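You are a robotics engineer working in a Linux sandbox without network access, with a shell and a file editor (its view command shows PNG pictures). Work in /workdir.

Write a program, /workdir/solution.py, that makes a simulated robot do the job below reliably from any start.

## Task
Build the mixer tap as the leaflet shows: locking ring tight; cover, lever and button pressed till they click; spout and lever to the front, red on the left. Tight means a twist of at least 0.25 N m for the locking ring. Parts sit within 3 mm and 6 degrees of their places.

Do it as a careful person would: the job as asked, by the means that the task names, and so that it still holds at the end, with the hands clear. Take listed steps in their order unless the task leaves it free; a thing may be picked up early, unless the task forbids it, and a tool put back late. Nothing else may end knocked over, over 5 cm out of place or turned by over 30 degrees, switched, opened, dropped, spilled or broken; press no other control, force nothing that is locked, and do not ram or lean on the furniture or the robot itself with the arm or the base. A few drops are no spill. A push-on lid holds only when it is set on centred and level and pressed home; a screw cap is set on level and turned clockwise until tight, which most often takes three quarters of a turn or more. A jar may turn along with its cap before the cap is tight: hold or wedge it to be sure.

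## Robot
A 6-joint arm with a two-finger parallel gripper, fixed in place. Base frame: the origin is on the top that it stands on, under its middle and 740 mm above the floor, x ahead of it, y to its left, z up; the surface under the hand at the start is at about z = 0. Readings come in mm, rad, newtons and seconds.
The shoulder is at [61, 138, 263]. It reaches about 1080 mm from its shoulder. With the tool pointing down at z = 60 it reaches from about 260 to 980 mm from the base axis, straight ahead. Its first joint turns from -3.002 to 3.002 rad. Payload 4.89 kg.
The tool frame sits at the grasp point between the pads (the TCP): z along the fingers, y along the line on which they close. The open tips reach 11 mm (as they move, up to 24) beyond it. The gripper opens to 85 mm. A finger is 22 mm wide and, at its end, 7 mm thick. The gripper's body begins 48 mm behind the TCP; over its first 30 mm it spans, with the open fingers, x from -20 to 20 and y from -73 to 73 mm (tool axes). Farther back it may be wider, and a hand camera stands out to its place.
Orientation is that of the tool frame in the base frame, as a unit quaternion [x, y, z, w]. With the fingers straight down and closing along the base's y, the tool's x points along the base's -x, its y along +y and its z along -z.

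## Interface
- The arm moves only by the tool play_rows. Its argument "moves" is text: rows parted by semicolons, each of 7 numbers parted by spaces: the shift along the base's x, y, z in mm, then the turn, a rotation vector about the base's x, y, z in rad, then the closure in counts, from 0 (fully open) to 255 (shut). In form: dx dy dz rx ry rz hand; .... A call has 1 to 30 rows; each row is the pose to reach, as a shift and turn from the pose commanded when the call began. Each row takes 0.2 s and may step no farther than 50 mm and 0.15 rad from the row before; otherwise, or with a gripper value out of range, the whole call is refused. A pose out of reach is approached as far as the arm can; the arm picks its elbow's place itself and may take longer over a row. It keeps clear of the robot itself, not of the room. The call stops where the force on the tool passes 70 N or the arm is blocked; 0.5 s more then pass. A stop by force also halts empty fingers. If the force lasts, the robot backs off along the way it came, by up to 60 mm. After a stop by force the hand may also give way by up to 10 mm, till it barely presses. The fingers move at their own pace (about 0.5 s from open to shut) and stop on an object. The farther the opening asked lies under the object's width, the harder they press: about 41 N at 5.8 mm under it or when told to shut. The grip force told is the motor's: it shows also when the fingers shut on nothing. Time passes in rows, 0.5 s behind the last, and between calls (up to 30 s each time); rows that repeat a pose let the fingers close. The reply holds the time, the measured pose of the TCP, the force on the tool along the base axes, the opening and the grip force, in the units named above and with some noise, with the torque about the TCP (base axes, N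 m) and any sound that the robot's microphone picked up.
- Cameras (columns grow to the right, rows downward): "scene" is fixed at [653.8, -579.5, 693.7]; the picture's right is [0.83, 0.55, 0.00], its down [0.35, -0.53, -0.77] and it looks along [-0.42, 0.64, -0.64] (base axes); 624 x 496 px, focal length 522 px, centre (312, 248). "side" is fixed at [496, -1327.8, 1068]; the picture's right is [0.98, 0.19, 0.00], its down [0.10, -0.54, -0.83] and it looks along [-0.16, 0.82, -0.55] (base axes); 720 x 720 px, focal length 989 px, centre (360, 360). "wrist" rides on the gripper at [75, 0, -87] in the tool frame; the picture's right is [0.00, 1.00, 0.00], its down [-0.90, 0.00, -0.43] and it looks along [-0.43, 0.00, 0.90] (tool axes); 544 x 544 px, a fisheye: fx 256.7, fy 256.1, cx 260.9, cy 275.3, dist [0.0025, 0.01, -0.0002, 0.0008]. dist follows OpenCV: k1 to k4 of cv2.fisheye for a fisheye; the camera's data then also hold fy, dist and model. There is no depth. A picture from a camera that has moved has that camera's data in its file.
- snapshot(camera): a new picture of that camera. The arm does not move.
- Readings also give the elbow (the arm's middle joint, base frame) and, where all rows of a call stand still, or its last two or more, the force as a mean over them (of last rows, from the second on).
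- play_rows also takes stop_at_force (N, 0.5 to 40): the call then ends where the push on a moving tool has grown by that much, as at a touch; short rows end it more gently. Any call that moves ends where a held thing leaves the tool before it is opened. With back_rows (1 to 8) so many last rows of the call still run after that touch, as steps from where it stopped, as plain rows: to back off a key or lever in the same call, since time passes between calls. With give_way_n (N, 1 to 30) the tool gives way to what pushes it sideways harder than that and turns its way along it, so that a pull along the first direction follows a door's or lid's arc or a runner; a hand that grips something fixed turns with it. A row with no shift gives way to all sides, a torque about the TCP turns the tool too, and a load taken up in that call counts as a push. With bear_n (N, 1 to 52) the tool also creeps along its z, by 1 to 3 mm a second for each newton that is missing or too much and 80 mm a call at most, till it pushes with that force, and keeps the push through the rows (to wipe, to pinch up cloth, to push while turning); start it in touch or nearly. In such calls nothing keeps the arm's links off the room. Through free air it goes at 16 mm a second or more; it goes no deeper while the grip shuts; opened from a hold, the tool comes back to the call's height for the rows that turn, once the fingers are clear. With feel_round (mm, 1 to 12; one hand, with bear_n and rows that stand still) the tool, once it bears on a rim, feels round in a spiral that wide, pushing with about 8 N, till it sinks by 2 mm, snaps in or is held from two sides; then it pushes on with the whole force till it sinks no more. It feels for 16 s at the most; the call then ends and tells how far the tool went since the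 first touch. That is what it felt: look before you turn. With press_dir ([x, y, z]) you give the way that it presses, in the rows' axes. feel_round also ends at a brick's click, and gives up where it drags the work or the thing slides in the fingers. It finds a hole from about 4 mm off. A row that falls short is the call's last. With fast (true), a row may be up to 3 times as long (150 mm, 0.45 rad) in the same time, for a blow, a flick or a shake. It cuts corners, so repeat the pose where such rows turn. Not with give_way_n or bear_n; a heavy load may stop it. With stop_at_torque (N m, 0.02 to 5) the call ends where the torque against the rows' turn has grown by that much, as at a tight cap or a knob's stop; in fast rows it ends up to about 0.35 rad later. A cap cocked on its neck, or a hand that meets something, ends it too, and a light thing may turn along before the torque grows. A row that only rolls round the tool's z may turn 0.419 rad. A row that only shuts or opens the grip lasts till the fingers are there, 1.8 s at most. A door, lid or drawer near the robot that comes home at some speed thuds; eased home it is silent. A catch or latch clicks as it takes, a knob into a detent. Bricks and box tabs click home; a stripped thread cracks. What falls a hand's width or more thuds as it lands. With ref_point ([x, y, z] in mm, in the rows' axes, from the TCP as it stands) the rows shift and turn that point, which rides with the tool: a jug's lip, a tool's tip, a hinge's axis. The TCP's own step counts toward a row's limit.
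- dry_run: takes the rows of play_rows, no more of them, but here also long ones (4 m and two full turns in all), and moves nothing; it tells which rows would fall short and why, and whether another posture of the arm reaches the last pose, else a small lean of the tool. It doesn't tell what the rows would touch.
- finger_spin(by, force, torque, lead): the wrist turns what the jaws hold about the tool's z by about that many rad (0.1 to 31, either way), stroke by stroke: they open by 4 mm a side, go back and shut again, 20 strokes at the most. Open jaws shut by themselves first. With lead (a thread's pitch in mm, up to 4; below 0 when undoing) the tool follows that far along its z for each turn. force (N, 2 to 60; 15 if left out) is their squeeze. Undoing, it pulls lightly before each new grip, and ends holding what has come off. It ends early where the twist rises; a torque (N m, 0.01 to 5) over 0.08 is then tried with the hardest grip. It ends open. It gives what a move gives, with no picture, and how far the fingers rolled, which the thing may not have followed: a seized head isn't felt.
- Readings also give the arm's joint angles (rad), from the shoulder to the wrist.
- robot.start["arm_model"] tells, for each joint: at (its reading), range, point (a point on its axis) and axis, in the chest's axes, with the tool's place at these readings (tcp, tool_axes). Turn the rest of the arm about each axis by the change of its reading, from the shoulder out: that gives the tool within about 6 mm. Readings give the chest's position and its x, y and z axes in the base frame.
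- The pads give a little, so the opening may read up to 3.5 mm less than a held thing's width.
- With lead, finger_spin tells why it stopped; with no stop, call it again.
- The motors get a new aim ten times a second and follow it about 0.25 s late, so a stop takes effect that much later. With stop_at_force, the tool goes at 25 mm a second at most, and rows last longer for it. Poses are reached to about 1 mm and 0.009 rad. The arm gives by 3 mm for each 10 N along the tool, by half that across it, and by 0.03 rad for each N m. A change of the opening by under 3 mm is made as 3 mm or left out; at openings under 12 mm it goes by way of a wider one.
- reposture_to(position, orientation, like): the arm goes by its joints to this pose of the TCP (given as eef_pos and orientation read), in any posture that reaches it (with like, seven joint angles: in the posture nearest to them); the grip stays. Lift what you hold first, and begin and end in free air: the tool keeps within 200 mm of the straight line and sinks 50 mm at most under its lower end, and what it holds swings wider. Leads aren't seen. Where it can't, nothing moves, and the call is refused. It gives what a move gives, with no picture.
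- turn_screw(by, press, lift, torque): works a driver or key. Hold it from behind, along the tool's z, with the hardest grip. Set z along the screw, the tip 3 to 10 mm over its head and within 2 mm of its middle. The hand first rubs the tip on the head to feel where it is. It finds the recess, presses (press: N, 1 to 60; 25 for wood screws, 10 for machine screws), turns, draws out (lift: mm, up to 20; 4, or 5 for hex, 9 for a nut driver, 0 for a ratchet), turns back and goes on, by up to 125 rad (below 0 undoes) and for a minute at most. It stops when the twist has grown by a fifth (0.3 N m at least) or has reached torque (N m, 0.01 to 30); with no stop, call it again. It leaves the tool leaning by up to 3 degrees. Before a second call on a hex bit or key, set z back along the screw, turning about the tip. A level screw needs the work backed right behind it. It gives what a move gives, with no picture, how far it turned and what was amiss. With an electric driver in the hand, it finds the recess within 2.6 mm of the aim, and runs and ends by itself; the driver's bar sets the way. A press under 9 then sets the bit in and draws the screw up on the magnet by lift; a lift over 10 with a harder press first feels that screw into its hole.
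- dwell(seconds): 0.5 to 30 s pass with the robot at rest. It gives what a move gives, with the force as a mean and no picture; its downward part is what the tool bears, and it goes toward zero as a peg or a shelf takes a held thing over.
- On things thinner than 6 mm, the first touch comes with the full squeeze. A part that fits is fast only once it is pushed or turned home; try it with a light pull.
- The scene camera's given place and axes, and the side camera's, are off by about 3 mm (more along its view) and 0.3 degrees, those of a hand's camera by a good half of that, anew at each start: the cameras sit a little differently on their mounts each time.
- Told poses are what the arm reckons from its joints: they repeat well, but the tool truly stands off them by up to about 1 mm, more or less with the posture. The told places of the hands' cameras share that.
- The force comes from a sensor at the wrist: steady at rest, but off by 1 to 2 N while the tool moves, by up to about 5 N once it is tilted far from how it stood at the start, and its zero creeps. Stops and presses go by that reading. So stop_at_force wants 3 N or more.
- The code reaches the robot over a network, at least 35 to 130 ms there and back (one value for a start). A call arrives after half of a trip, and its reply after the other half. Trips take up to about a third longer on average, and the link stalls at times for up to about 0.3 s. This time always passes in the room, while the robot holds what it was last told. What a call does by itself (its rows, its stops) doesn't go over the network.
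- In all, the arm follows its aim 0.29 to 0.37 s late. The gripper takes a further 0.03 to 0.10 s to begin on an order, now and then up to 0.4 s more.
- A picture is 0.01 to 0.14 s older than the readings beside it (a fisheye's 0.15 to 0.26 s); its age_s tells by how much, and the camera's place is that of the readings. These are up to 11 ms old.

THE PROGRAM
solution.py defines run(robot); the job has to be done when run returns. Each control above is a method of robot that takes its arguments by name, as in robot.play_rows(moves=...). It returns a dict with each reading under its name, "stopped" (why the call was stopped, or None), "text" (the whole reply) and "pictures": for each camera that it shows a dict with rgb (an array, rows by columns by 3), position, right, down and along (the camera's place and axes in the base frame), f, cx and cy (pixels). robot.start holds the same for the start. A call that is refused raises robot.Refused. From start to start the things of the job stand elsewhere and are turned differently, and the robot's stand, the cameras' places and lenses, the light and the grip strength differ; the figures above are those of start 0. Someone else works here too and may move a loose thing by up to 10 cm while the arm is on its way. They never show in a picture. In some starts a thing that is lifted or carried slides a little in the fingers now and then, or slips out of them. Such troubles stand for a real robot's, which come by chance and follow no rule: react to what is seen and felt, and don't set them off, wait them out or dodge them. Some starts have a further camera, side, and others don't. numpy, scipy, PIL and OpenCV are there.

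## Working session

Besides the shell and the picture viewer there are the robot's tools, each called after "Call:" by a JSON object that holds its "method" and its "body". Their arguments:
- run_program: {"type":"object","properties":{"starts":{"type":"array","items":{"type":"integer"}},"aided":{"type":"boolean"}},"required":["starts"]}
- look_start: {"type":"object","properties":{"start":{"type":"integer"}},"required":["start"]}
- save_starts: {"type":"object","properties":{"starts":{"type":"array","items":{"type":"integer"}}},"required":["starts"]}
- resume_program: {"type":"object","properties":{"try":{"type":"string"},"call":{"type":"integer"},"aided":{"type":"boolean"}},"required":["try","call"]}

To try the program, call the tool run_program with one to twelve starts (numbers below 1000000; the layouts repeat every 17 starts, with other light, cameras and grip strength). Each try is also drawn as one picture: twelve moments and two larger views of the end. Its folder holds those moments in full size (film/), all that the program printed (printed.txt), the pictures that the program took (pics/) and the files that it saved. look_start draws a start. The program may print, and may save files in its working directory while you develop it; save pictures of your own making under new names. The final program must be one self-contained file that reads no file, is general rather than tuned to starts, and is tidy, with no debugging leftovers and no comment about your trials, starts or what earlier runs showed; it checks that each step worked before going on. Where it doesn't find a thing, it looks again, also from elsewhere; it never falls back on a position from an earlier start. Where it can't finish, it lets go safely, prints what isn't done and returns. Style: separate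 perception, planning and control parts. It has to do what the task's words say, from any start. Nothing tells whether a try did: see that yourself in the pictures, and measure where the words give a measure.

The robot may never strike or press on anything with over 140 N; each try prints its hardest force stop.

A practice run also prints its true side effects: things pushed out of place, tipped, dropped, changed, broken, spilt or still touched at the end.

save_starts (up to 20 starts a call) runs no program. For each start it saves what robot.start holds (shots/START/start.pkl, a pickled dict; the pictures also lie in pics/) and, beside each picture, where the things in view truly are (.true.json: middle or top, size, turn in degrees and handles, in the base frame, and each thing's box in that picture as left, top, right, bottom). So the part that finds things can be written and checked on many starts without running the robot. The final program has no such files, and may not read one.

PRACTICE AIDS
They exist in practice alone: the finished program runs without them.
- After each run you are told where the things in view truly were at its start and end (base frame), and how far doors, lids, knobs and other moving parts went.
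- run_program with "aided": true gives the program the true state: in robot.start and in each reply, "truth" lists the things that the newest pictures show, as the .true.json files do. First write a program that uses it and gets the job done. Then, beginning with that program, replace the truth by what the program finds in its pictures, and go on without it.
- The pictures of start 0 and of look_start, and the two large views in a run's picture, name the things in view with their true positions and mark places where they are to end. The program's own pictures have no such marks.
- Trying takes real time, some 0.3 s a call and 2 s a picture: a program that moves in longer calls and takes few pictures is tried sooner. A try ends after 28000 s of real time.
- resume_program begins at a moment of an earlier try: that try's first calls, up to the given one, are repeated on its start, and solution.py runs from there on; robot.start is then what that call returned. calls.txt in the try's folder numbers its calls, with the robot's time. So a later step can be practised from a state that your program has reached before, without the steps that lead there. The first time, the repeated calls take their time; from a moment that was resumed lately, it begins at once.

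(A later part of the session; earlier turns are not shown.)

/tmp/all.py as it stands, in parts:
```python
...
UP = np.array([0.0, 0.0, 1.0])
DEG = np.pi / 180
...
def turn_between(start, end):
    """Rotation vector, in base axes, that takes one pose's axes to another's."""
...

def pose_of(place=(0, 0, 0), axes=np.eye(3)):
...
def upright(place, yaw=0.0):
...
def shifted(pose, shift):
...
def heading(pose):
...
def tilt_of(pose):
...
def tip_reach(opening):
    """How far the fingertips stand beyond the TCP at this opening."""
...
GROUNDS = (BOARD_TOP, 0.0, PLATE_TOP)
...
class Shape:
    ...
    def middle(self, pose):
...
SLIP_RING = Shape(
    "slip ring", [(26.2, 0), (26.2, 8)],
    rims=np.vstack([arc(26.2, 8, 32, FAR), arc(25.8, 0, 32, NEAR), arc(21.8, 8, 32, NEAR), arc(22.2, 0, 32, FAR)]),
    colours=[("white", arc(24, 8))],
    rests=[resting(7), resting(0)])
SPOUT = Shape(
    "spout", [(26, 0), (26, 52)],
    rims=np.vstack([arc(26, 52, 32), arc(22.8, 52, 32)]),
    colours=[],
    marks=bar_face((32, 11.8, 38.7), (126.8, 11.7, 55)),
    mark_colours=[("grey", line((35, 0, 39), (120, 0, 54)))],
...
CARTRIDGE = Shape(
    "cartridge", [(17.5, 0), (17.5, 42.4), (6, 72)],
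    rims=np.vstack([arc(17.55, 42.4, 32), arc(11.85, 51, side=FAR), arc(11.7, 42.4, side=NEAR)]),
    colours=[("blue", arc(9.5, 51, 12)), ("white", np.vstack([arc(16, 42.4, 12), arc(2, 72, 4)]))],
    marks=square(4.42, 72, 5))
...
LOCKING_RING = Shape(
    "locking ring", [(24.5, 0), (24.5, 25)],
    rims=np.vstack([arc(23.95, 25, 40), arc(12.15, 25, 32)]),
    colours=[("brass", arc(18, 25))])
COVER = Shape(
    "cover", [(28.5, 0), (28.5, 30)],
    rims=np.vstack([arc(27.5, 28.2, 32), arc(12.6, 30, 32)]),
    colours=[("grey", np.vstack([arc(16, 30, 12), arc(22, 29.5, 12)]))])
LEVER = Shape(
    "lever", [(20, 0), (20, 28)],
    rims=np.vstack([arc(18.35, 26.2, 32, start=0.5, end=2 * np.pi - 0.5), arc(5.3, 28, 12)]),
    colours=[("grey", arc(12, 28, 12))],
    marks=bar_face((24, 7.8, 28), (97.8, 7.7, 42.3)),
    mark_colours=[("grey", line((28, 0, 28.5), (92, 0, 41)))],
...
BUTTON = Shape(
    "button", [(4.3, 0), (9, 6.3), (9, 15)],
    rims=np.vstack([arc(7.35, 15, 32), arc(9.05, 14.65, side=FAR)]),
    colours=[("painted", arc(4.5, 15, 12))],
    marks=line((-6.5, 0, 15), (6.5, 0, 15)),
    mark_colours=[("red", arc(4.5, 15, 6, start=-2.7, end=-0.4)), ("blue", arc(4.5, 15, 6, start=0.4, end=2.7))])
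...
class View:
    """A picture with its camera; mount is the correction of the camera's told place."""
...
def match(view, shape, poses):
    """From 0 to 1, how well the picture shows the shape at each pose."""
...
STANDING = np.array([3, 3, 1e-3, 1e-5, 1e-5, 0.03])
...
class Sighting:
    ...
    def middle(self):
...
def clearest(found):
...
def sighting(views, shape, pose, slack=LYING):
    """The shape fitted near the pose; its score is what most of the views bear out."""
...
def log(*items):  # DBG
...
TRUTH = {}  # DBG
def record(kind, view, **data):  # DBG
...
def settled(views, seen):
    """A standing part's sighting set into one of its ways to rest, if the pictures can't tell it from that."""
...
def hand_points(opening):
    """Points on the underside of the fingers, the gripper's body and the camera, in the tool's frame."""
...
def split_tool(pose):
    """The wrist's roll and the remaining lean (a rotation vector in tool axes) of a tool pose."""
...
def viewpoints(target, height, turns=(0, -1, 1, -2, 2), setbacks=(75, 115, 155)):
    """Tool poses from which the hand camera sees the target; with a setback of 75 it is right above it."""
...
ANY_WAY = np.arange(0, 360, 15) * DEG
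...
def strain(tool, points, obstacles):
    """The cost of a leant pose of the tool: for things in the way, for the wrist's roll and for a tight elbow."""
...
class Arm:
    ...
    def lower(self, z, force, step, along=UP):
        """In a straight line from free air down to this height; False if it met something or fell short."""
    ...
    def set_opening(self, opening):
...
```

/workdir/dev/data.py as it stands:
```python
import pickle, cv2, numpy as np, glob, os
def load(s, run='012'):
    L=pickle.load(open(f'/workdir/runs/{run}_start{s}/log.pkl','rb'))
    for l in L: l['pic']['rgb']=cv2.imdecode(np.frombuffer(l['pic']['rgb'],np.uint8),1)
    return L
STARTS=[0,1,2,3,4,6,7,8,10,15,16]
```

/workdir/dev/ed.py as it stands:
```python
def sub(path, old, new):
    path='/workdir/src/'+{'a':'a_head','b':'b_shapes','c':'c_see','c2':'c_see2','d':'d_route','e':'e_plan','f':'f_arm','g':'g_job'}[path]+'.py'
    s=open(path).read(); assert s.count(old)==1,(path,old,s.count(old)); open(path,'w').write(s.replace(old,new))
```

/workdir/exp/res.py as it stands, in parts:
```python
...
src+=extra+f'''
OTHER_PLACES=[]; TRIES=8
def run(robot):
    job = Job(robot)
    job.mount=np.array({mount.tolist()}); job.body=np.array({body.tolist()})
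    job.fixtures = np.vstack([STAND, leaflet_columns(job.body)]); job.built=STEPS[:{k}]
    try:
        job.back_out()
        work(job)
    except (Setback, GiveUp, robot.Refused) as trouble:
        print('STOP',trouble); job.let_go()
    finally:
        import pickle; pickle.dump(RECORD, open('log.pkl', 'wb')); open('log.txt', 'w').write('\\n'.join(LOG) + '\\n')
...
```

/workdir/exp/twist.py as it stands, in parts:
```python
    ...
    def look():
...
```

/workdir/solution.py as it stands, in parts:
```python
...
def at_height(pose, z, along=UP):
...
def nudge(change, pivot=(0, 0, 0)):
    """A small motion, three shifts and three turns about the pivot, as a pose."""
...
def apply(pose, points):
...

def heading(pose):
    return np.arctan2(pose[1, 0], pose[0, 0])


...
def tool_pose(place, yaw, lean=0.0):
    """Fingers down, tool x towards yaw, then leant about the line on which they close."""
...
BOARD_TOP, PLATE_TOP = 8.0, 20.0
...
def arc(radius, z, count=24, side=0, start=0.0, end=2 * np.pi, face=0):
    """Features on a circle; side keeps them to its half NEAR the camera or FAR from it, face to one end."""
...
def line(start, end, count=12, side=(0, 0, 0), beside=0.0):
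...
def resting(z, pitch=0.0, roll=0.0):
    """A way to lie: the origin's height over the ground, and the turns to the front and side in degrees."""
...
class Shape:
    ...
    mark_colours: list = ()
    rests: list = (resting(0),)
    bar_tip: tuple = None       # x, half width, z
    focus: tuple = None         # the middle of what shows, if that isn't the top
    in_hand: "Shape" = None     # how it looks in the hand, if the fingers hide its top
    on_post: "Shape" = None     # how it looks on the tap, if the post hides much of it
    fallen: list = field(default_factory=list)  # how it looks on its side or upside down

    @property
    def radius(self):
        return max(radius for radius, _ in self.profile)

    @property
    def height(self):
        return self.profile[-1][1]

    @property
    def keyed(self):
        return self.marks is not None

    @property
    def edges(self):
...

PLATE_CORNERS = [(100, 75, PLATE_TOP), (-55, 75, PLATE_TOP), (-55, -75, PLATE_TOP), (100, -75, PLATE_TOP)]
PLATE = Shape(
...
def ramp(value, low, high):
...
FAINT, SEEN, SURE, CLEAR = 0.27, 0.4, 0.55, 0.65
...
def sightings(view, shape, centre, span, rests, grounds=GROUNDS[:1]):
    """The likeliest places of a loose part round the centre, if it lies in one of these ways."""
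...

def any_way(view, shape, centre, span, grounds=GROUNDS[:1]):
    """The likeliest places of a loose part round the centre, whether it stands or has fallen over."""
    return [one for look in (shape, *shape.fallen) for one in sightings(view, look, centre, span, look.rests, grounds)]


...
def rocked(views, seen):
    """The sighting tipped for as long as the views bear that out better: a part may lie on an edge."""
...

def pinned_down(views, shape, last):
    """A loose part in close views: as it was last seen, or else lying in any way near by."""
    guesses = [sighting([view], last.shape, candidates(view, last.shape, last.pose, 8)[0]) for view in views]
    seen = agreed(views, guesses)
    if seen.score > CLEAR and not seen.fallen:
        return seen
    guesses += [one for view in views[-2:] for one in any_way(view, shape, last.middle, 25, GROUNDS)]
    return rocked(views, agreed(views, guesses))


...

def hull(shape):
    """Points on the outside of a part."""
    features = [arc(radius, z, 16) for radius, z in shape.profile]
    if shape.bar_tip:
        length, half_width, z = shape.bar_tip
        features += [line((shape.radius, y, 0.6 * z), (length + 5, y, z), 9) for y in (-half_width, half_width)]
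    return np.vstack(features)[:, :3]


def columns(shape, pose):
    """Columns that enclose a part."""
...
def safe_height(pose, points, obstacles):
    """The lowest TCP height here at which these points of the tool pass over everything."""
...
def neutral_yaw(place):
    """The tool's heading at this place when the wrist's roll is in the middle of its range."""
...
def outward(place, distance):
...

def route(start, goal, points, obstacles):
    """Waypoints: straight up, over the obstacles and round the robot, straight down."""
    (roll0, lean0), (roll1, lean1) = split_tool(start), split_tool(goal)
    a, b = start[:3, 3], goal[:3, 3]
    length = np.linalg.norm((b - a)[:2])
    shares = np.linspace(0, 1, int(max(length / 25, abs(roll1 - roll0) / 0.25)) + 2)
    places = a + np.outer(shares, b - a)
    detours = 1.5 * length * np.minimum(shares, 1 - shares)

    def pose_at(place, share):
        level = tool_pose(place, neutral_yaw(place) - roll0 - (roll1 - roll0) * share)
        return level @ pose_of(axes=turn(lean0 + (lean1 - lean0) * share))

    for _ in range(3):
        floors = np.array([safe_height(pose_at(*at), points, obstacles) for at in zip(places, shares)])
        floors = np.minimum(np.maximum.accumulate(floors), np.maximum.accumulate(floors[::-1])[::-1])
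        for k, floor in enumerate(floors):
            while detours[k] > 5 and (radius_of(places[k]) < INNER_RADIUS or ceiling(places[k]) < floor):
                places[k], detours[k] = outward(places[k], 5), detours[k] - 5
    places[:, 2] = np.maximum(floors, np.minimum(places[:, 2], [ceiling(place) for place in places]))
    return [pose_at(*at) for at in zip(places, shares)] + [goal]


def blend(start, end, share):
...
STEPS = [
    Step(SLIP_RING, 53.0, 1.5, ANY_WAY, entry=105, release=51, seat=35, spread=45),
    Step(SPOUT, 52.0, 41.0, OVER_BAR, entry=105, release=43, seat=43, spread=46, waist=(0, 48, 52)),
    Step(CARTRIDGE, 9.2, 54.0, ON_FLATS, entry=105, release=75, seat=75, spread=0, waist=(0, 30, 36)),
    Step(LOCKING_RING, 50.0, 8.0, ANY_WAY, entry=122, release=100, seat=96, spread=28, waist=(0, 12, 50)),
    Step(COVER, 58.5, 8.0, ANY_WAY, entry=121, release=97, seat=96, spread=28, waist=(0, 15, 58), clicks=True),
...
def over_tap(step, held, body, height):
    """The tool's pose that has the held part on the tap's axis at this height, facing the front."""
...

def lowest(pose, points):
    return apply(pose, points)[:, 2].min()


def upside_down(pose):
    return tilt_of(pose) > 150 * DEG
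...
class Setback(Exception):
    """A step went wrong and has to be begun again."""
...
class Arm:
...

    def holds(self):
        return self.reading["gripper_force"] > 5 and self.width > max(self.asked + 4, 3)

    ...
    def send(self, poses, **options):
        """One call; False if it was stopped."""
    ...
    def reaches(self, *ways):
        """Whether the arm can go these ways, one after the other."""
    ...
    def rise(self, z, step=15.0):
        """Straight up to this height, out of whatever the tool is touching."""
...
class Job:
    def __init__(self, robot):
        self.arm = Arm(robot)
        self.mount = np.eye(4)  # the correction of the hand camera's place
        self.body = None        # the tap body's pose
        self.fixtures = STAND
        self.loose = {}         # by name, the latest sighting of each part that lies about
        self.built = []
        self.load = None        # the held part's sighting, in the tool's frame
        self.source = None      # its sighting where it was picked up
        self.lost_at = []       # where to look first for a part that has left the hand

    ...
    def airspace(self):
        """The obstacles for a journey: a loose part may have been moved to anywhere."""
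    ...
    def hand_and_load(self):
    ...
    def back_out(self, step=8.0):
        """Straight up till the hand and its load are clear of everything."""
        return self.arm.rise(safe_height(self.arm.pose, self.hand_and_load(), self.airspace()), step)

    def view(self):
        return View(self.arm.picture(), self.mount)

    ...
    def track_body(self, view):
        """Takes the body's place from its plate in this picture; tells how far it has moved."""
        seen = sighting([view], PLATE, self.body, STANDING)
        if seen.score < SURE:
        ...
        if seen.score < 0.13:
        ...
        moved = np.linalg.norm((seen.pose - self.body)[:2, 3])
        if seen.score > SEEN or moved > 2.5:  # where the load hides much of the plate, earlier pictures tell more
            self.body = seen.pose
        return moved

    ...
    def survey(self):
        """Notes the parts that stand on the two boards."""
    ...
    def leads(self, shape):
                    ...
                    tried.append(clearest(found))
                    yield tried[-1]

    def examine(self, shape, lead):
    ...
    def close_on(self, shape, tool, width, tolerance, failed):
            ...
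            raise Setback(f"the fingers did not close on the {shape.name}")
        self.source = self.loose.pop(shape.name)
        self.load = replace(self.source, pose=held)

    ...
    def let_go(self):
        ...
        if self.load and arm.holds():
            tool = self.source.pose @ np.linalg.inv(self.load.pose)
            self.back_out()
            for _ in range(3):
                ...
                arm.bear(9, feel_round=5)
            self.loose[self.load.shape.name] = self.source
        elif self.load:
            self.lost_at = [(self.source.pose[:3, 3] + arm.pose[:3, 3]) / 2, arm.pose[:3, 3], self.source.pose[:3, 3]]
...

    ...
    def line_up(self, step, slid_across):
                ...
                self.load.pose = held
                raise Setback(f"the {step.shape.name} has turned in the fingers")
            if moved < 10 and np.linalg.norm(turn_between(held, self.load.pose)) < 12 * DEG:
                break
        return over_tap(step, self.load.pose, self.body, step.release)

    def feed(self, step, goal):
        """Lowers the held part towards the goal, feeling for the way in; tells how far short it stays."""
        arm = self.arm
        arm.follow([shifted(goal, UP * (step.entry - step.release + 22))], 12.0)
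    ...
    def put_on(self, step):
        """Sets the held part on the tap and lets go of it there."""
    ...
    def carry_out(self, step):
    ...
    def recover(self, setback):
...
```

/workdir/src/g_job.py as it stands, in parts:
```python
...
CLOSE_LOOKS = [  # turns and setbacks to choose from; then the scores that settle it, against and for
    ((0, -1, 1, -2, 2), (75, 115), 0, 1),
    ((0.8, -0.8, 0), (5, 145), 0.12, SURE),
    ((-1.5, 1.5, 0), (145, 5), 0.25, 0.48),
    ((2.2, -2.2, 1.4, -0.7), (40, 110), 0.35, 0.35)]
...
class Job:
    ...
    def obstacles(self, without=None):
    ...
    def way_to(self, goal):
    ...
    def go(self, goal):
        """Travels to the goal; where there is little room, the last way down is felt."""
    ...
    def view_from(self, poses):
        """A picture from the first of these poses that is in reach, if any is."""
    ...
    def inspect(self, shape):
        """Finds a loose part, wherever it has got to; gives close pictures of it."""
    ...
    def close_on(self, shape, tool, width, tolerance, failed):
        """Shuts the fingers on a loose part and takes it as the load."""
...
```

```bash
cd /workdir; sed -n '/STEP lever/,/STEP button/p' runs/049_start83/log.txt | grep -v '^      ' | cut -c1-150; grep -h -B2 -m1 'out of reach, appr' runs/043_start49/log.txt runs/044_start44/log.txt runs/045_start50/log.txt | cut -c1-190; cd dev; cat > w9.py <<'E'
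from lib import *
import re
def settled2(views, seen):
    found = []
    for ground, rest in product(GROUNDS, seen.shape.rests):
        pose = upright(UP * ground, heading(seen.pose)) @ rest
        off = seen.middle - seen.shape.middle(pose)
        if abs(off[2]) < 7 and np.linalg.norm(turn_between(pose, seen.pose)) < 4 * DEG:
            found.append(sighting(views, seen.shape, shifted(pose, off * [1, 1, 0]), STANDING))
    return found
SH={s.name:s for s in (SLIP_RING,SPOUT,CARTRIDGE,LOCKING_RING,COVER,LEVER,BUTTON)}
n=0
for run,ss in (('049',range(72,84)),('047',[52,55,*range(62,72)])):
  for s in ss:
    L=load(s,run)
    for i,r in enumerate(L):
        if r['tag']!='above': continue
        j=i
        while L[j-1]['tag']=='spot' and i-j<4 and np.allclose(L[j-1]['pose'],L[i-1]['pose']): j-=1
        V=[View(q['pic'],q['mount']) for q in L[j:i+1]]; sh=SH[r['shape']]
        seen=Sighting(sh,r['pose'],median_low(float(match(v,sh,r['pose'][None])[0]) for v in V))
        a=settled(V,seen); f=settled2(V,seen); n+=1
        b=clearest(f) if f else seen
        if abs(a.middle[2]-b.middle[2])>0.5 or b.score<seen.score-0.04 or not f: print(s,sh.name,'seen %.1f %.2f tilt %.0f'%(seen.middle[2],seen.score,tilt_of(seen.pose)/DEG),'old %.1f'%a.middle[2],[(round(o.middle[2],1),round(o.score,2)) for o in f])
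print(n)
E
python3 w9.py | sed 's/np.float64//g'
```

```text
STEP lever
   spot lever 0.56 [ 333.1 -203.2   38. ] tilt 17.1 [0.59, 0.56] [1.3 -1.3 -1.5 | -2.1 18.5 -1.7]
   grip yaw 0 lean 0 room 40.4
   above 0.56 last 0.53 [ 333.  -203.2   37.2] tilt 13.7 [-0.1 0.0 -0.9 | 0.2 -3.4 0.3]
   settled 0.56 [0.0 0.0 0.0 | 0.0 0.0 0.0]
   plate 0.53 [0.0 0.2 -0.0 | 0.0 0.0 -0.1]
   hand lever kept 0.45 [1.5 -1.0 1.0 | 0.0 0.0 -0.5] slid 0.56 [2.6 -1.1 3.4 | -0.0 8.1 0.4]
   aim off [ 0.16 -0.25] goal z 166.0
   lowered gap 13.4
   felt gap -2.7
   top gap 1.1
   pressed, clicks 1
STEP button
   settled 0.86 [0.1 -0.1 1.6 | 0.9 -0.3 -0.0]
      t170 [236.9 -95.5  67.6] F[ 0.2 -0.8  0.3] w63.2 
      t172 [237.  -96.2  52.6] F[ 0.5 -1.   0.3] w63.2 out of reach, approached as far as the arm can: row 7 (row 7: the arm would meet the robot's body; short by 4.0 mm and 0.0 rad)
--
TWIST 14.32394487827058
      t342 [300.8  80.3 158.7] F[-0.5  0.9  0. ] w41.6 
      t344 [301.1  80.4 121.7] F[-0.7  0.4  0.3] w41.6 out of reach, approached as far as the arm can: row 6 (row 6: the arm would meet the robot's body; short by 8.0 mm and 0.0 rad)
--
   settled 0.86 [-0.2 0.0 0.6 | -0.3 0.1 -0.2]
      t454 [ 318.  -108.4   59.5] F[ 0.5 -0.7 -0.1] w30.8 
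      t456 [ 318.1 -108.5   44.3] F[ 0.8 -0.2  0.3] w30.8 out of reach, approached as far as the arm can: row 7 (row 7: the arm would meet the robot's body; short by 5.0 mm and 0.0 rad)
74 lever seen 40.3 0.64 tilt 24 old 40.3 []
75 lever seen 35.1 0.61 tilt 2 old 36.0 [((36.0), 0.57)]
77 spout seen 59.8 0.71 tilt 4 old 61.2 [((61.2), 0.69), ((53.2), 0.7)]
78 spout seen 56.2 0.66 tilt 2 old 53.3 [((61.2), 0.7), ((53.3), 0.54)]
83 lever seen 37.2 0.56 tilt 14 old 37.2 []
64 lever seen 36.8 0.79 tilt 3 old 36.0 [((36.0), 0.74)]
67 locking ring seen 30.1 0.84 tilt 1 old 33.0 [((33.0), 0.79), ((25.0), 0.68)]
69 spout seen 89.2 0.48 tilt 32 old 89.2 []
69 spout seen 92.3 0.64 tilt 33 old 92.3 []
166
```

```bash
cd /workdir/dev && python3 - <<'E'
from ed import sub
sub('c2','''    for ground, rest in product(GROUNDS, seen.shape.rests):
        pose = upright(UP * ground, heading(seen.pose)) @ rest
        off = seen.middle - seen.shape.middle(pose)
        if abs(off[2]) < 3.9 and np.linalg.norm(turn_between(pose, seen.pose)) < 4 * DEG:
            return sighting(views, seen.shape, shifted(pose, off * [1, 1, 0]), STANDING)
    return seen
''','''    options = [(0.0, seen)]
    for ground, rest in product(GROUNDS, seen.shape.rests):
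        pose = upright(UP * ground, heading(seen.pose)) @ rest
        off = seen.middle - seen.shape.middle(pose)
        if abs(off[2]) < 6 and np.linalg.norm(turn_between(pose, seen.pose)) < 4 * DEG:
            still = sighting(views, seen.shape, shifted(pose, off * [1, 1, 0]), STANDING)
            options.append((still.score + 0.04 * (ground == BOARD_TOP) - 0.01 * abs(off[2]), still))
    return max(options, key=lambda option: option[0])[1]
''')
hull='''def hull(shape):
    """Points on the outside of a part."""
    features = [arc(radius, z, 16) for radius, z in shape.profile]
    if shape.bar_tip:
        length, half_width, z = shape.bar_tip
        features += [line((shape.radius, y, 0.6 * z), (length + 5, y, z), 9) for y in (-half_width, half_width)]
    return np.vstack(features)[:, :3]


'''
sub('d',hull,'')
low='''def lowest(pose, points):
    return apply(pose, points)[:, 2].min()


'''
sub('e',low,'')
sub('a','def heading(pose):',low+'def heading(pose):')
sub('b','PLATE_CORNERS = [',hull+'''def leans(shape):
    """Ways in which a part may lean on something and still look much as it does at rest."""
    angles = [angle for angle in (18, 36, 52, 70, 110) if abs(angle * DEG - tilt_of(shape.rests[0])) < 40 * DEG]
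    turns = product((6, 24), angles + [-angle for angle in angles]) if shape.bar_tip else product(angles, [0])
    poses = [resting(0, pitch, roll) for pitch, roll in turns]
    return [shifted(pose, -UP * lowest(pose, hull(shape))) for pose in poses]


PLATE_CORNERS = [''')
sub('b','''    @property
    def keyed(self):''','''    @property
    def looks(self):
        return [self, *self.fallen]

    @property
    def keyed(self):''')
sub('c2','''def any_way(view, shape, centre, span, grounds=GROUNDS[:1]):
    """The likeliest places of a loose part round the centre, whether it stands or has fallen over."""
    return [one for look in (shape, *shape.fallen) for one in sightings(view, look, centre, span, look.rests, grounds)]
''','''def any_way(view, shape, centre, span):
    """The likeliest places of a loose part round the centre, whether it stands or has fallen over."""
    return [one for look in shape.looks for one in sightings(view, look, centre, span, look.rests)]
''')
sub('c2','''def pinned_down(views, shape, last):''','''def propped_up(view, shape, seen):
    """The sighting, or a clearly better one of the part leaning on something there."""
    found = [one for look in shape.looks for one in sightings(view, look, look.middle(seen.pose), 35, leans(look))]
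    best = rocked([view], clearest(found + [seen]))
    return best if best.score > seen.score + 0.06 else seen


def pinned_down(views, shape, last):''')
sub('c2','''    guesses += [one for view in views[-2:] for one in any_way(view, shape, last.middle, 25, GROUNDS)]
''','''    for view, look in product(views[-2:], shape.looks):
        guesses += sightings(view, look, look.middle(last.pose), 25, look.rests, GROUNDS)
''')
sub('g','''                    yield tried[-1]
''','''                    yield propped_up(view, shape, tried[-1])
''')
sub('g','''        if seen.score > SEEN or moved > 2.5:  # where the load hides much of the plate, earlier pictures tell more
            self.body = seen.pose
''','''        trust = 1 if moved > 2.5 else ramp(seen.score, SEEN, SURE)  # the load may hide much of the plate
        self.body = blend(self.body, seen.pose, trust)
''')
sub('g','''        """Straight up till the hand and its load are clear of everything."""
        return self.arm.rise(safe_height(self.arm.pose, self.hand_and_load(), self.airspace()), step)
''','''        """Straight up till the hand and its load are clear of everything."""
        arm = self.arm
        height = safe_height(arm.pose, self.hand_and_load(), self.airspace())
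        return arm.rise(height, step) or arm.cramped and arm.send([leant_out(arm.pose)] * 2) and arm.rise(height, step)
''')
sub('f','''    def holds(self):''','''    @property
    def cramped(self):
        """Whether the last move fell short to keep the arm clear of itself."""
        return "would meet the robot" in self.reading["text"]

    def holds(self):''')
sub('d','''def route(start, goal''','''def leant_out(tool):
    """The tool's pose leant a little about the TCP, so that the wrist comes away from the robot's base."""
    place = tool[:3, 3]
    return nudge(np.r_[0, 0, 0, 0.12 * np.cross(UP, outward(place, 1) - place)], place) @ tool


def route(start, goal''')
sub('g','''        self.source = self.loose.pop(shape.name)
''','''        self.source, self.taken_at = self.loose.pop(shape.name), arm.measured
''')
sub('g','''        self.lost_at = []       # where''','''        self.taken_at = None    # the tool's pose there
        self.lost_at = []       # where''')
sub('g','''            tool = self.source.pose @ np.linalg.inv(self.load.pose)
''','''            slid = self.source.pose[:3, 3] - (self.taken_at @ self.load.pose)[:3, 3]
            tool = shifted(self.taken_at, slid)
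''')
sub('g','''            self.loose[self.load.shape.name] = self.source
        elif''','''            self.loose[self.load.shape.name], self.lost_at = self.source, [arm.pose[:3, 3]]
        elif''')
sub('g','''                raise Setback(f"the {step.shape.name} has turned in the fingers")
            if moved < 10 and np.linalg.norm(turn_between(held, self.load.pose)) < 12 * DEG:
                break
        return over_tap(step, self.load.pose, self.body, step.release)
''','''                raise Setback(f"the {step.shape.name} has turned in the fingers")
            goal = over_tap(step, self.load.pose, self.body, step.release)
            if not self.arm.reaches([at_height(goal, self.arm.z), goal]):
                raise Setback(f"the {step.shape.name} sits too crooked in the fingers")
            if moved < 10 and np.linalg.norm(turn_between(held, self.load.pose)) < 12 * DEG:
                break
        return goal
''')
E
cat > w8.py <<'E'
from lib import *
import time
L=load(80,'049')
R=[r for r in L if r['tag'] in('spot','survey') and r['shape']=='spout'][2:]
V=[View(r['pic'],r['mount']) for r in R[:4]]
t=time.time()
f=[rocked([V[0]],o) for o in any_way(V[0],SPOUT,R[0]['place'],200)]; print(time.time()-t)
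lead=propped_up(V[0],SPOUT,clearest(f)); print(time.time()-t,lead.score,lead.pose[:3,3],tilt_of(lead.pose)/DEG)
s=pinned_down(V[1:3],SPOUT,lead); print(time.time()-t,s.score,s.pose[:3,3],tilt_of(s.pose)/DEG)
E
python3 w8.py; cd ..;  awk '$2>92 && $2<97' runs/049_start80/calls.txt;  awk '$2>79 && $2<83' runs/049_start73/calls.txt; awk '$2>139 && $2<143' runs/049_start73/calls.txt; python3 exp/res.py 049 80 1; sed -i 's/^OTHER_PLACES=\[\]; TRIES=8/pass/' solution.py
```

```text
17.190175533294678
23.07386565208435 0.7079071351181045 [361.33815119 138.24928231  29.49532122] 53.66706070819874
31.415261030197144 0.6576447675766758 [360.9360047  138.70611497  27.96917418] 52.65868211226769
66 93.3 s play_rows
67 94.7 s play_rows
68 94.9 s dry_run
50 79.2 s play_rows
51 80.8 s play_rows
52 81.9 s play_rows
53 82.0 s snapshot
65 141.8 s play_rows
66 142.9 s play_rows
```

Call:
{"method": "resume_program", "body": {"try": "049_start80", "call": 67, "aided": true}}

```text
start 80: the program ran to its end; ended at 955 s after 358 calls; force stops 0; side effects: none; picture: runs/050_start80/film.png
truly, at the start (base frame, mm): slip ring middle [245.0, 264.0, 19.0], turned -96.0 degrees; swivel spout middle [316.0, 131.0, 35.0], turned -95.0 degrees; ceramic cartridge middle [363.0, 209.0, 44.0], turned -21.0 degrees; locking ring middle [291.0, -370.0, 21.0], turned -15.0 degrees; dome cover middle [231.0, -510.0, 23.0], turned 98.0 degrees; tap lever middle [350.0, -485.0, 30.0], turned -90.0 degrees; index button middle [387.0, -427.0, 16.0], turned 160.0 degrees; leaflet middle [552.0, -120.0, 133.0], turned -90.0 degrees; tap body middle [331.0, -120.0, 53.0], turned -90.0 degrees; spout board middle [299.0, 193.0, 19.0], turned -96.0 degrees
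truly, at the end (base frame, mm): slip ring middle [353.0, -120.0, 39.0], turned -129.0 degrees; swivel spout middle [302.0, -118.0, 70.0], turned -92.0 degrees; ceramic cartridge middle [351.0, -120.0, 111.0], turned -91.0 degrees; locking ring middle [353.0, -119.0, 108.0], turned -57.0 degrees; dome cover middle [353.0, -119.0, 111.0], turned -144.0 degrees; tap lever middle [313.0, -118.0, 153.0], turned -93.0 degrees; index button middle [353.0, -120.0, 160.0], turned -90.0 degrees; tap body middle [330.0, -119.0, 53.0], turned -91.0 degrees; leaflet middle [552.0, -120.0, 133.0], turned -90.0 degrees; lever board middle [320.0, -405.0, 11.0], turned -90.0 degrees; spout board middle [298.0, 193.0, 19.0], turned -96.0 degrees
Trying again: the arm was stopped on its way.
Trying again: the arm was stopped on its way.
[] built
```

```bash
cd /workdir; grep -E 'STEP|Trying|TRUTH|spot|search|stand up|above|grip|hand|left the' runs/050_start80/log.txt | cut -c1-150 | head -50; cat > exp/e3.py <<'E'
def work(job):
    rest=[step for step in STEPS if step not in job.built]
    job.survey()
    for step in rest[:2]: job.carry_out(step)
E
cat > exp/e4.py <<'E'
def work(job):
    arm=job.arm
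    step=STEPS[0]
    arm.asked=43
    src=upright((214.4,327.7,15.0),0.0)
    job.source=Sighting(SLIP_RING,src,0.8); job.taken_at=tool_pose((214.2,327.9,36.8),neutral_yaw(src[:3,3])+0.3)
    job.load=Sighting(SLIP_RING,HELD0,0.8)
    try:
        job.put_on(step)
    except Setback as s: job.recover(s)
    job.carry_out(step)
    job.carry_out(STEPS[1])
E
python3 - <<'E'
import sys; sys.path.insert(0,'/workdir/dev')
from lib import *
r=[r for r in load(73,'049') if r['tag']=='hand'][1]
s=open('/workdir/exp/e4.py').read().replace('HELD0','np.array(%s)'%r['held'].tolist()); open('/workdir/exp/e4.py','w').write(s)
E
python3 exp/res.py 049 73 0 exp/e4.py; sed -i 's/^        job.back_out()$/        pass/' solution.py
```

```text
STEP spout
   search spout [302. 169.   0.] []
   search spout [ 302. -411.    0.] []
   search spout [ 292. -121.    0.] []
   search spout [182.  29.   0.] [([307, 156, 31], 67, 0.6), ([-1, 18, 98], 38, 0.43)]
   spot spout 0.65 [304.4 157.7  33.3] tilt 48.6 [0.65, 0.68] [-1.4 -2.0 3.3 | 6.1 0.5 1.8]
   stand up: pick lean 46 put lean 3 tilt 49 -> 0 [-6.   0.  15.5  1. ]
   TRUTH swivel spout [305.0, 155.0, 31.0] -> [300.0, 301.0, 24.0] yaw -102.0 -172.0 tilt 23
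   search spout [305. 295.  40.] [([304, 262, 62], 23, 0.79), ([304, 263, 65], 22, 0.77), ([304, 264, 90], 47, 0.66)]
   spot spout 0.50 [304.6 263.1  66. ] tilt 23.0 [0.71, 0.5] [0.1 1.1 4.5 | -0.8 -8.9 2.6]
   spot spout 0.51 [304.6 263.   65.6] tilt 22.9 [0.71, 0.51, 0.42] [0.2 1.0 4.1 | -0.7 -8.7 2.5]
   grip yaw 80 lean 0 room 32.9
   above 0.52 last 0.82 [304.6 263.   65.6] tilt 23.0 [-0.0 -0.0 0.0 | 0.0 -0.4 0.2]
   TRUTH swivel spout [300.0, 301.0, 24.0] -> [301.0, -121.0, 151.0] yaw -172.0 -89.0 tilt 0
   hand spout kept 0.75 [0.2 0.5 0.3 | 0.0 -0.1 -0.2] slid 0.76 [-0.7 0.8 0.6 | -0.1 -0.8 -0.2]
STEP cartridge
   TRUTH swivel spout [301.0, -121.0, 151.0] -> [302.0, -121.0, 70.0] yaw -89.0 -89.0 tilt 2
   spot cartridge 0.50 [362.5 210.6  78.9] tilt 0.1 [0.89, 0.5] [-0.4 -1.0 -1.0 | 0.7 0.3 89.9]
   spot cartridge 0.70 [362.6 210.6  78.5] tilt 0.1 [0.9, 0.5, 0.7] [-0.3 -1.0 -1.4 | 0.3 -0.5 -89.9]
   grip yaw 0 lean 0 room 47.7
   above 0.70 last 0.58 [362.6 210.4  79.1] tilt 0.1 [-0.1 0.0 -0.1 | -0.1 -0.1 -0.0]
   TRUTH ceramic cartridge [363.0, 209.0, 44.0] -> [352.0, -121.0, 159.0] yaw -21.0 -90.0 tilt 0
   hand cartridge kept 0.57 [-0.3 -0.1 0.0 | -0.0 -0.3 -0.0] slid 0.58 [-0.9 -0.1 0.7 | -0.0 -0.7 -0.0]
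STEP locking ring
   TRUTH ceramic cartridge [352.0, -121.0, 159.0] -> [352.0, -120.0, 111.0] yaw -90.0 -90.0 tilt 0
   spot locking ring 0.79 [ 290.7 -370.8   32.1] tilt 0.4 [0.87, 0.79] [0.5 0.4 -0.3 | 0.4 0.0 2.2]
   grip yaw 105 lean 0 room 55.9
   above 0.87 last 0.88 [ 290.6 -370.8   32.2] tilt 0.2 [-0.1 0.0 0.1 | -0.5 -0.0 -0.5]
      t406 [ 347.4 -137.7  190.8] F[-0.5 -0.3  0.5] w39.5 heard: thud / stopped in row 12: the held thing left the tool; the commanded pose is now the
Trying again: the arm was stopped on its way.
STEP locking ring
   TRUTH locking ring [291.0, -370.0, 21.0] -> [338.0, -185.0, 35.0] yaw -15.0 38.0 tilt 0
   search locking ring [ 319. -254.   99.] [([338, -184, 34], 0, 0.77), ([338, -184, 33], 180, 0.46)]
   spot locking ring 0.75 [ 337.7 -186.3   45.3] tilt 1.0 [0.84, 0.75] [-0.1 -2.4 11.4 | -0.3 -0.9 2.2]
   grip yaw -90 lean 0 room 9.0
   above 0.84 last 0.86 [ 337.4 -186.2   47.1] tilt 1.1 [-0.3 0.1 1.8 | 0.5 -0.0 -1.0]
   TRUTH locking ring [338.0, -185.0, 35.0] -> [354.0, -120.0, 179.0] yaw 38.0 -37.0 tilt 0
   hand locking ring kept 0.72 [-1.0 -0.3 -1.0 | -0.0 -0.1 0.0] slid 0.74 [0.3 -0.5 -2.1 | -0.0 0.9 0.0]
STEP cover
   TRUTH locking ring [354.0, -120.0, 179.0] -> [353.0, -119.0, 108.0] yaw -37.0 -57.0 tilt 0
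   spot cover 0.78 [ 230.5 -510.8   37.4] tilt 0.3 [0.78, 0.86] [0.2 -0.3 -0.5 | 0.1 -0.0 -0.2]
   grip yaw 60 lean 0 room 29.7
   above 0.81 last 0.81 [ 230.4 -510.8   37.7] tilt 0.5 [-0.1 0.0 0.3 | -0.2 0.5 1.4]
   TRUTH dome cover [231.0, -510.0, 23.0] -> [351.0, -120.0, 180.0] yaw 98.0 -144.0 tilt 0
   hand cover kept 0.73 [1.3 -0.5 1.1 | 0.0 -0.0 0.0] slid 0.72 [-0.4 -0.5 2.4 | -0.0 -1.6 0.0]
      t611 [ 352.  -119.9  149. ] F[-0.1 -0.7  0.8] w28.3 stopped in row 2: the held thing left the tool; the commanded pose is now the measured one
STEP lever
   TRUTH dome cover [351.0, -120.0, 180.0] -> [353.0, -119.0, 111.0] yaw -144.0 -144.0 tilt 0
   spot lever 0.56 [ 388.4 -485.8   37.6] tilt 2.0 [0.82, 0.56] [-0.3 -0.5 1.4 | 1.3 -2.1 0.0]
   grip yaw 0 lean 0 room 15.2
```

Call:
{"method": "resume_program", "body": {"try": "049_start73", "call": 51, "aided": true}}

```text
start 73: the program ran to its end; ended at 213 s after 66 calls; force stops 0; side effects: none; picture: runs/051_start73/film.png
truly, at the start (base frame, mm): slip ring middle [214.0, 327.0, 19.0], turned -102.0 degrees; swivel spout middle [270.0, 188.0, 35.0], turned -101.0 degrees; ceramic cartridge middle [343.0, 246.0, 44.0], turned 175.0 degrees; locking ring middle [346.0, -258.0, 21.0], turned -86.0 degrees; dome cover middle [255.0, -411.0, 23.0], turned -14.0 degrees; tap lever middle [385.0, -348.0, 30.0], turned 104.0 degrees; index button middle [394.0, -271.0, 16.0], turned 93.0 degrees; leaflet middle [552.0, -1.0, 133.0], turned -90.0 degrees; tap body middle [330.0, -20.0, 53.0], turned -90.0 degrees
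truly, at the end (base frame, mm): slip ring middle [353.0, -20.0, 39.0], turned -127.0 degrees; swivel spout middle [302.0, -20.0, 70.0], turned -90.0 degrees; ceramic cartridge middle [343.0, 247.0, 44.0], turned 175.0 degrees; locking ring middle [346.0, -258.0, 21.0], turned -86.0 degrees; dome cover middle [255.0, -411.0, 23.0], turned -14.0 degrees; tap lever middle [385.0, -348.0, 30.0], turned 104.0 degrees; index button middle [394.0, -271.0, 16.0], turned 93.0 degrees; tap body middle [331.0, -20.0, 53.0], turned -90.0 degrees; leaflet middle [552.0, -1.0, 133.0], turned -90.0 degrees; spout board middle [260.0, 252.0, 19.0], turned -101.0 degrees; lever board middle [296.0, -332.0, 11.0], turned -86.0 degrees
Trying again: the slip ring sits too crooked in the fingers.
```

```bash
cd /workdir; grep -B6 -A6 't611' runs/050_start80/log.txt | cut -c1-210; grep -B4 -A9 'Trying' runs/050_start80/log.txt | tail -14 | cut -c1-150
```

```text
      t601 [ 353.2 -119.2  163.7] F[-0.4 -0.8 -0.1] w71.2 
      t602 [ 351.6 -119.4  163.5] F[-0.4 -0.3  0.4] w27.6 
      t603 [ 351.6 -119.4  163.5] F[-0.1 -0.3 -0.1] w27.6 
      t605 [ 352.3 -120.   150.5] F[ 0.1 -0.3  1.6] w27.6 stopped in row 9: FORCE; 's line, as far along as the tool got
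   top gap 0.8
      t609 [ 352.1 -121.   149. ] F[-6.   1.5 31.9] w26.0 heard: snap
      t611 [ 352.  -119.9  149. ] F[-0.1 -0.7  0.8] w28.3 stopped in row 2: the held thing left the tool; the commanded pose is now the measured one
   pressed, clicks 1
      t612 [ 351.7 -119.8  184.7] F[-0.6 -0.1 -0.1] w28.3 
STEP lever
      t616 [ 382.3 -556.9  126.3] F[-0.2  0.   0.4] w85.1 
      picture
   TRUTH dome cover [351.0, -120.0, 180.0] -> [353.0, -119.0, 111.0] yaw -144.0 -144.0 tilt 0
      t640 [ 388.9 -486.1   38.8] F[-0.2 -0.1  0.8] w39.5 
      t641 [ 389.  -485.7   40.5] F[-0.3 -0.2 -0.6] w39.5 
      t644 [ 388.8 -485.6  136.5] F[-0.3 -0.1 -1.1] w39.5 
      t647 [ 368.5 -285.3  168.9] F[-0.1 -0.6  0.3] w28.9 stopped in row 9: the held thing left the tool; the commanded pose is now the measured one
Trying again: the arm was stopped on its way.
      t648 [ 368.4 -285.2  168.9] F[-0.2 -0.2 -0.2] w40.9 
STEP lever
      t651 [ 409.6 -453.9  250.3] F[-0.3  0.3  0.4] w84.7 
      picture
   TRUTH tap lever [350.0, -485.0, 30.0] -> [296.0, -321.0, 25.0] yaw -90.0 -112.0 tilt 162
   search lever [ 379. -386.   88.] [([258, -301, 39], 165, 0.75), ([255, -301, 35], 13, 0.6), ([386, -209, 39], 37, 0.55)]
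      t671 [ 305.4 -390.9  103.7] F[-0.2 -0.6  0.3] w84.7 
      picture
      t674 [ 289.9 -321.5  103.4] F[ 0.  -0.6  0. ] w84.7 
```

```bash
cd /workdir; cat exp/topple2.py | head -40; grep -n 'STEP' runs/047_start65/log.txt; grep -A1 'STEP' runs/047_start65/log.txt | grep ' t' | cut -c1-50; grep -B1 'STEP spout' runs/047_start65/log.txt; awk '$2>66 && $2<76' runs/047_start65/calls.txt
```

```text
def topple(job, step, target, place):
    """turn the part so that its tilt becomes target and put it down at place"""
    arm, shape = job.arm, step.shape
    job.inspect(shape)
    pose = job.loose[shape.name].pose
    if target == 180 and pose[:3, 2] @ PLANNED[-1][:3, 2] < 0: pose = job.loose[shape.name].pose = spun(job.loose[shape.name].shape, pose, [np.pi])[0]
    x, z, width = step.waist
    hand = hand_points(width + 18); opts = []
    obstacles = job.obstacles(without=shape.name)
    if shape.bar_tip:
        grips = [(pose @ grip_on(step, yaw, lean), pose[:3, 0] * s) for yaw in (np.pi/2, -np.pi/2) for lean in (0.5, -0.5) for s in (1, -1)]
        width = step.width
    else:
        ax = np.cross(pose[:3, 2], UP)
        axes = [unit(a) for a in ANY_WAY[::2]] if tilt_of(pose) < 0.3 else [-ax / np.linalg.norm(ax)]
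        grips = [(t, a) for a in axes for c, t in waist_grips(step, pose, a) if c - 12 * (np.pi - tilt_of(t)) < -9]
    for tool, a in grips:
        turned = nudge(np.r_[0, 0, 0, a * (target * DEG - tilt_of(pose))], shape.middle(pose)) @ pose
        turned = shifted(turned, (place - shape.middle(turned)) * [1, 1, 0] + UP * (place[2] + 2 - lowest(turned, hull(shape))))
        put = turned @ np.linalg.inv(pose) @ tool
        if lowest(put, hand) < place[2] + 1 or lowest(put, hand[-6:]) < place[2] + 8: continue
        c = strain(tool, hand, obstacles)
        for p in spun(shape, turned, ANY_WAY[::3]):
            put = p @ np.linalg.inv(pose) @ tool
            opts.append((c + strain(put, hand, obstacles) + 10 * (np.pi - tilt_of(put)) ** 2, tool, put))
    opts.sort(key=lambda o: o[0])
    for c, tool, put in opts[:60]:
        if arm.reaches(job.way_to(tool), route(tool, put, hand, job.airspace())): break
    else: raise Setback('no topple')
    log('TOPPLE', shape.name, target, 'cost %.0f' % c)
    arm.asked = min(width + 14, 85)
    job.go(shifted(tool, UP * 60)); arm.lower(tool[2, 3], 4, 4.0)
    job.close_on(shape, tool, width, 8, [])
    job.go(shifted(put, UP * 25)); arm.lower(put[2, 3] - 10, 3, 2.0)
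    arm.set_opening(min(width + 14, 85))
    arm.follow([arm.pose @ pose_of(-UP * 60)], 5.0)
    job.lost_at, job.load = [place], None; PLANNED.append(put @ np.linalg.inv(tool) @ pose)
    job.back_out()
    arm.asked = 85
22:STEP slip ring
52:STEP spout
94:STEP cartridge
132:STEP locking ring
176:STEP cover
215:STEP lever
257:STEP button
      t37 [ 686.  -304.4  131.3] F[-0.3  0.1  0.3]
      t74 [ 710.8 -399.6  148.2] F[-0.6  0.9 -0.2]
      t125 [ 703.5 -361.5  154.1] F[-0.7  0.6  0.6
      t171 [ 286.8 -470.4  204.7] F[ 0.1  0.5 -0.3
      t301 [ 277.7 -310.8  108.5] F[-0.1  0.5 -0.2
      t349 [ 143.4 -457.1  164.4] F[ 0.2  0.4 -0.2
      t416 [ 306.7 -382.3   92.8] F[-0.4  1.1  0.3
      t72 [ 477.7 -353.3  135.9] F[-0.2  0.6  0. ] w65.9 
STEP spout
48 68.3 s play_rows
49 69.7 s play_rows
50 71.7 s play_rows
51 71.7 s dry_run
52 74.1 s play_rows
53 74.2 s snapshot
54 74.3 s dry_run
```

```bash
cd /workdir; cat > exp/flip.py <<'E'
def flip(job, step, place):
    arm, shape = job.arm, step.shape
    job.inspect(shape)
    pose = job.loose[shape.name].pose
    hand = hand_points(step.opening); obstacles = job.obstacles(without=shape.name)
    opts = []
    for yaw in ((np.pi/2, -np.pi/2) if shape.bar_tip else ANY_WAY):
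        for lean in (1.1, -1.1):
            grip = tool_pose(UP * (46 if shape.bar_tip else 16), yaw, lean) @ pose_of(UP * (8 - tip_reach(step.width)))
            if shape.bar_tip: grip = shifted(grip, UP * 6)
            tool = pose @ grip
            if lowest(tool, hand) < 9: continue
            for spin in ANY_WAY[::2]:
                put = tool_pose(place + UP * 112, spin, -np.sign(lean) * 1.75)
                opts.append((strain(tool, hand, obstacles) + strain(put, hand, obstacles) + abs(split_tool(put)[0] - split_tool(tool)[0]), tool, put))
    opts.sort(key=lambda o: o[0])
    for c, tool, put in opts[:150]:
        if arm.reaches(job.way_to(tool), route(tool, shifted(put, UP * 60), hand, job.airspace()), [put]): break
    else: raise Setback('no flip')
    log('FLIP', shape.name, 'cost %.0f' % c)
    arm.asked = step.opening
    job.go(shifted(tool, UP * 60)); arm.lower(tool[2, 3], 4, 4.0)
    job.close_on(shape, tool, step.width, 8, [])
    job.go(shifted(put, UP * 60)); arm.lower(put[2, 3], 4, 4.0)
    arm.set_opening(85)
    arm.rise(put[2, 3] + 100)
    job.lost_at, job.load = [place], None
    job.view_from(viewpoints(place, 250))

def work(job):
    job.survey()
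    for k, place in ((1, (700, -240, 8)), (3, (400, -60, 0)), (4, (560, -60, 0))):
        try: flip(job, STEPS[k], np.array(place, float))
        except Setback as s: job.recover(s)
    for place in ((700, -240, 8), (480, -60, 0)):
        v = job.view_from(viewpoints(np.array(place, float), 250)); record('survey', v, shape='x', place=place)
    for t in TRUTH.values():
        if t['name'] in ('swivel spout', 'locking ring', 'dome cover'):
            print(t)
            c = np.array(t['centre'])
            for turns, setbacks, _, _ in CLOSE_LOOKS[:3]:
                v = job.view_from(viewpoints(c, c[2] + 110, turns, setbacks))
                if v: record('spot', v, shape=t['name'], pose=pose_of(c))
E
python3 exp/res.py 047 65 1 exp/flip.py
```

```text
(no output)
```

Call:
{"method": "resume_program", "body": {"try": "047_start65", "call": 50, "aided": true}}

```text
start 65: the program ran to its end; ended at 190 s after 391 calls; force stops 0; side effects: none; picture: runs/052_start65/film.png
truly, at the start (base frame, mm): slip ring middle [779.0, -245.0, 19.0], turned -179.0 degrees; swivel spout middle [656.0, -330.0, 35.0], turned -179.0 degrees; ceramic cartridge middle [720.0, -320.0, 44.0], turned -84.0 degrees; locking ring middle [275.0, -398.0, 21.0], turned 123.0 degrees; dome cover middle [260.0, -239.0, 23.0], turned -18.0 degrees; tap lever middle [148.0, -393.0, 30.0], turned -37.0 degrees; index button middle [287.0, -311.0, 16.0], turned -69.0 degrees
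truly, at the end (base frame, mm): slip ring middle [480.0, -353.0, 39.0], turned 88.0 degrees; swivel spout middle [656.0, -330.0, 35.0], turned -179.0 degrees; ceramic cartridge middle [720.0, -320.0, 44.0], turned -84.0 degrees; locking ring middle [275.0, -398.0, 21.0], turned 123.0 degrees; dome cover middle [260.0, -239.0, 23.0], turned -18.0 degrees; tap lever middle [148.0, -393.0, 30.0], turned -37.0 degrees; index button middle [287.0, -311.0, 16.0], turned -69.0 degrees; lever board middle [188.0, -316.0, 11.0], turned -180.0 degrees; tap body middle [480.0, -330.0, 53.0], turned -180.0 degrees; leaflet middle [480.0, -552.0, 133.0], turned -180.0 degrees
Trying again: no flip.
Trying again: no flip.
Trying again: no flip.
{'name': 'swivel spout', 'centre': [656.0, -330.0, 35.0], 'size': [52.0, 154.0, 56.0], 'yaw': -179.0, 'tilt': 3, 'foot_top_z': [3.0, 66.0]}
{'name': 'locking ring', 'centre': [275.0, -398.0, 21.0], 'size': [49.0, 49.0, 25.0], 'yaw': 123.0, 'tilt': 0, 'foot_top_z': [8.0, 33.0]}
{'name': 'dome cover', 'centre': [260.0, -239.0, 23.0], 'size': [57.0, 57.0, 30.0], 'yaw': -18.0, 'tilt': 0, 'foot_top_z': [8.0, 38.0]}
```

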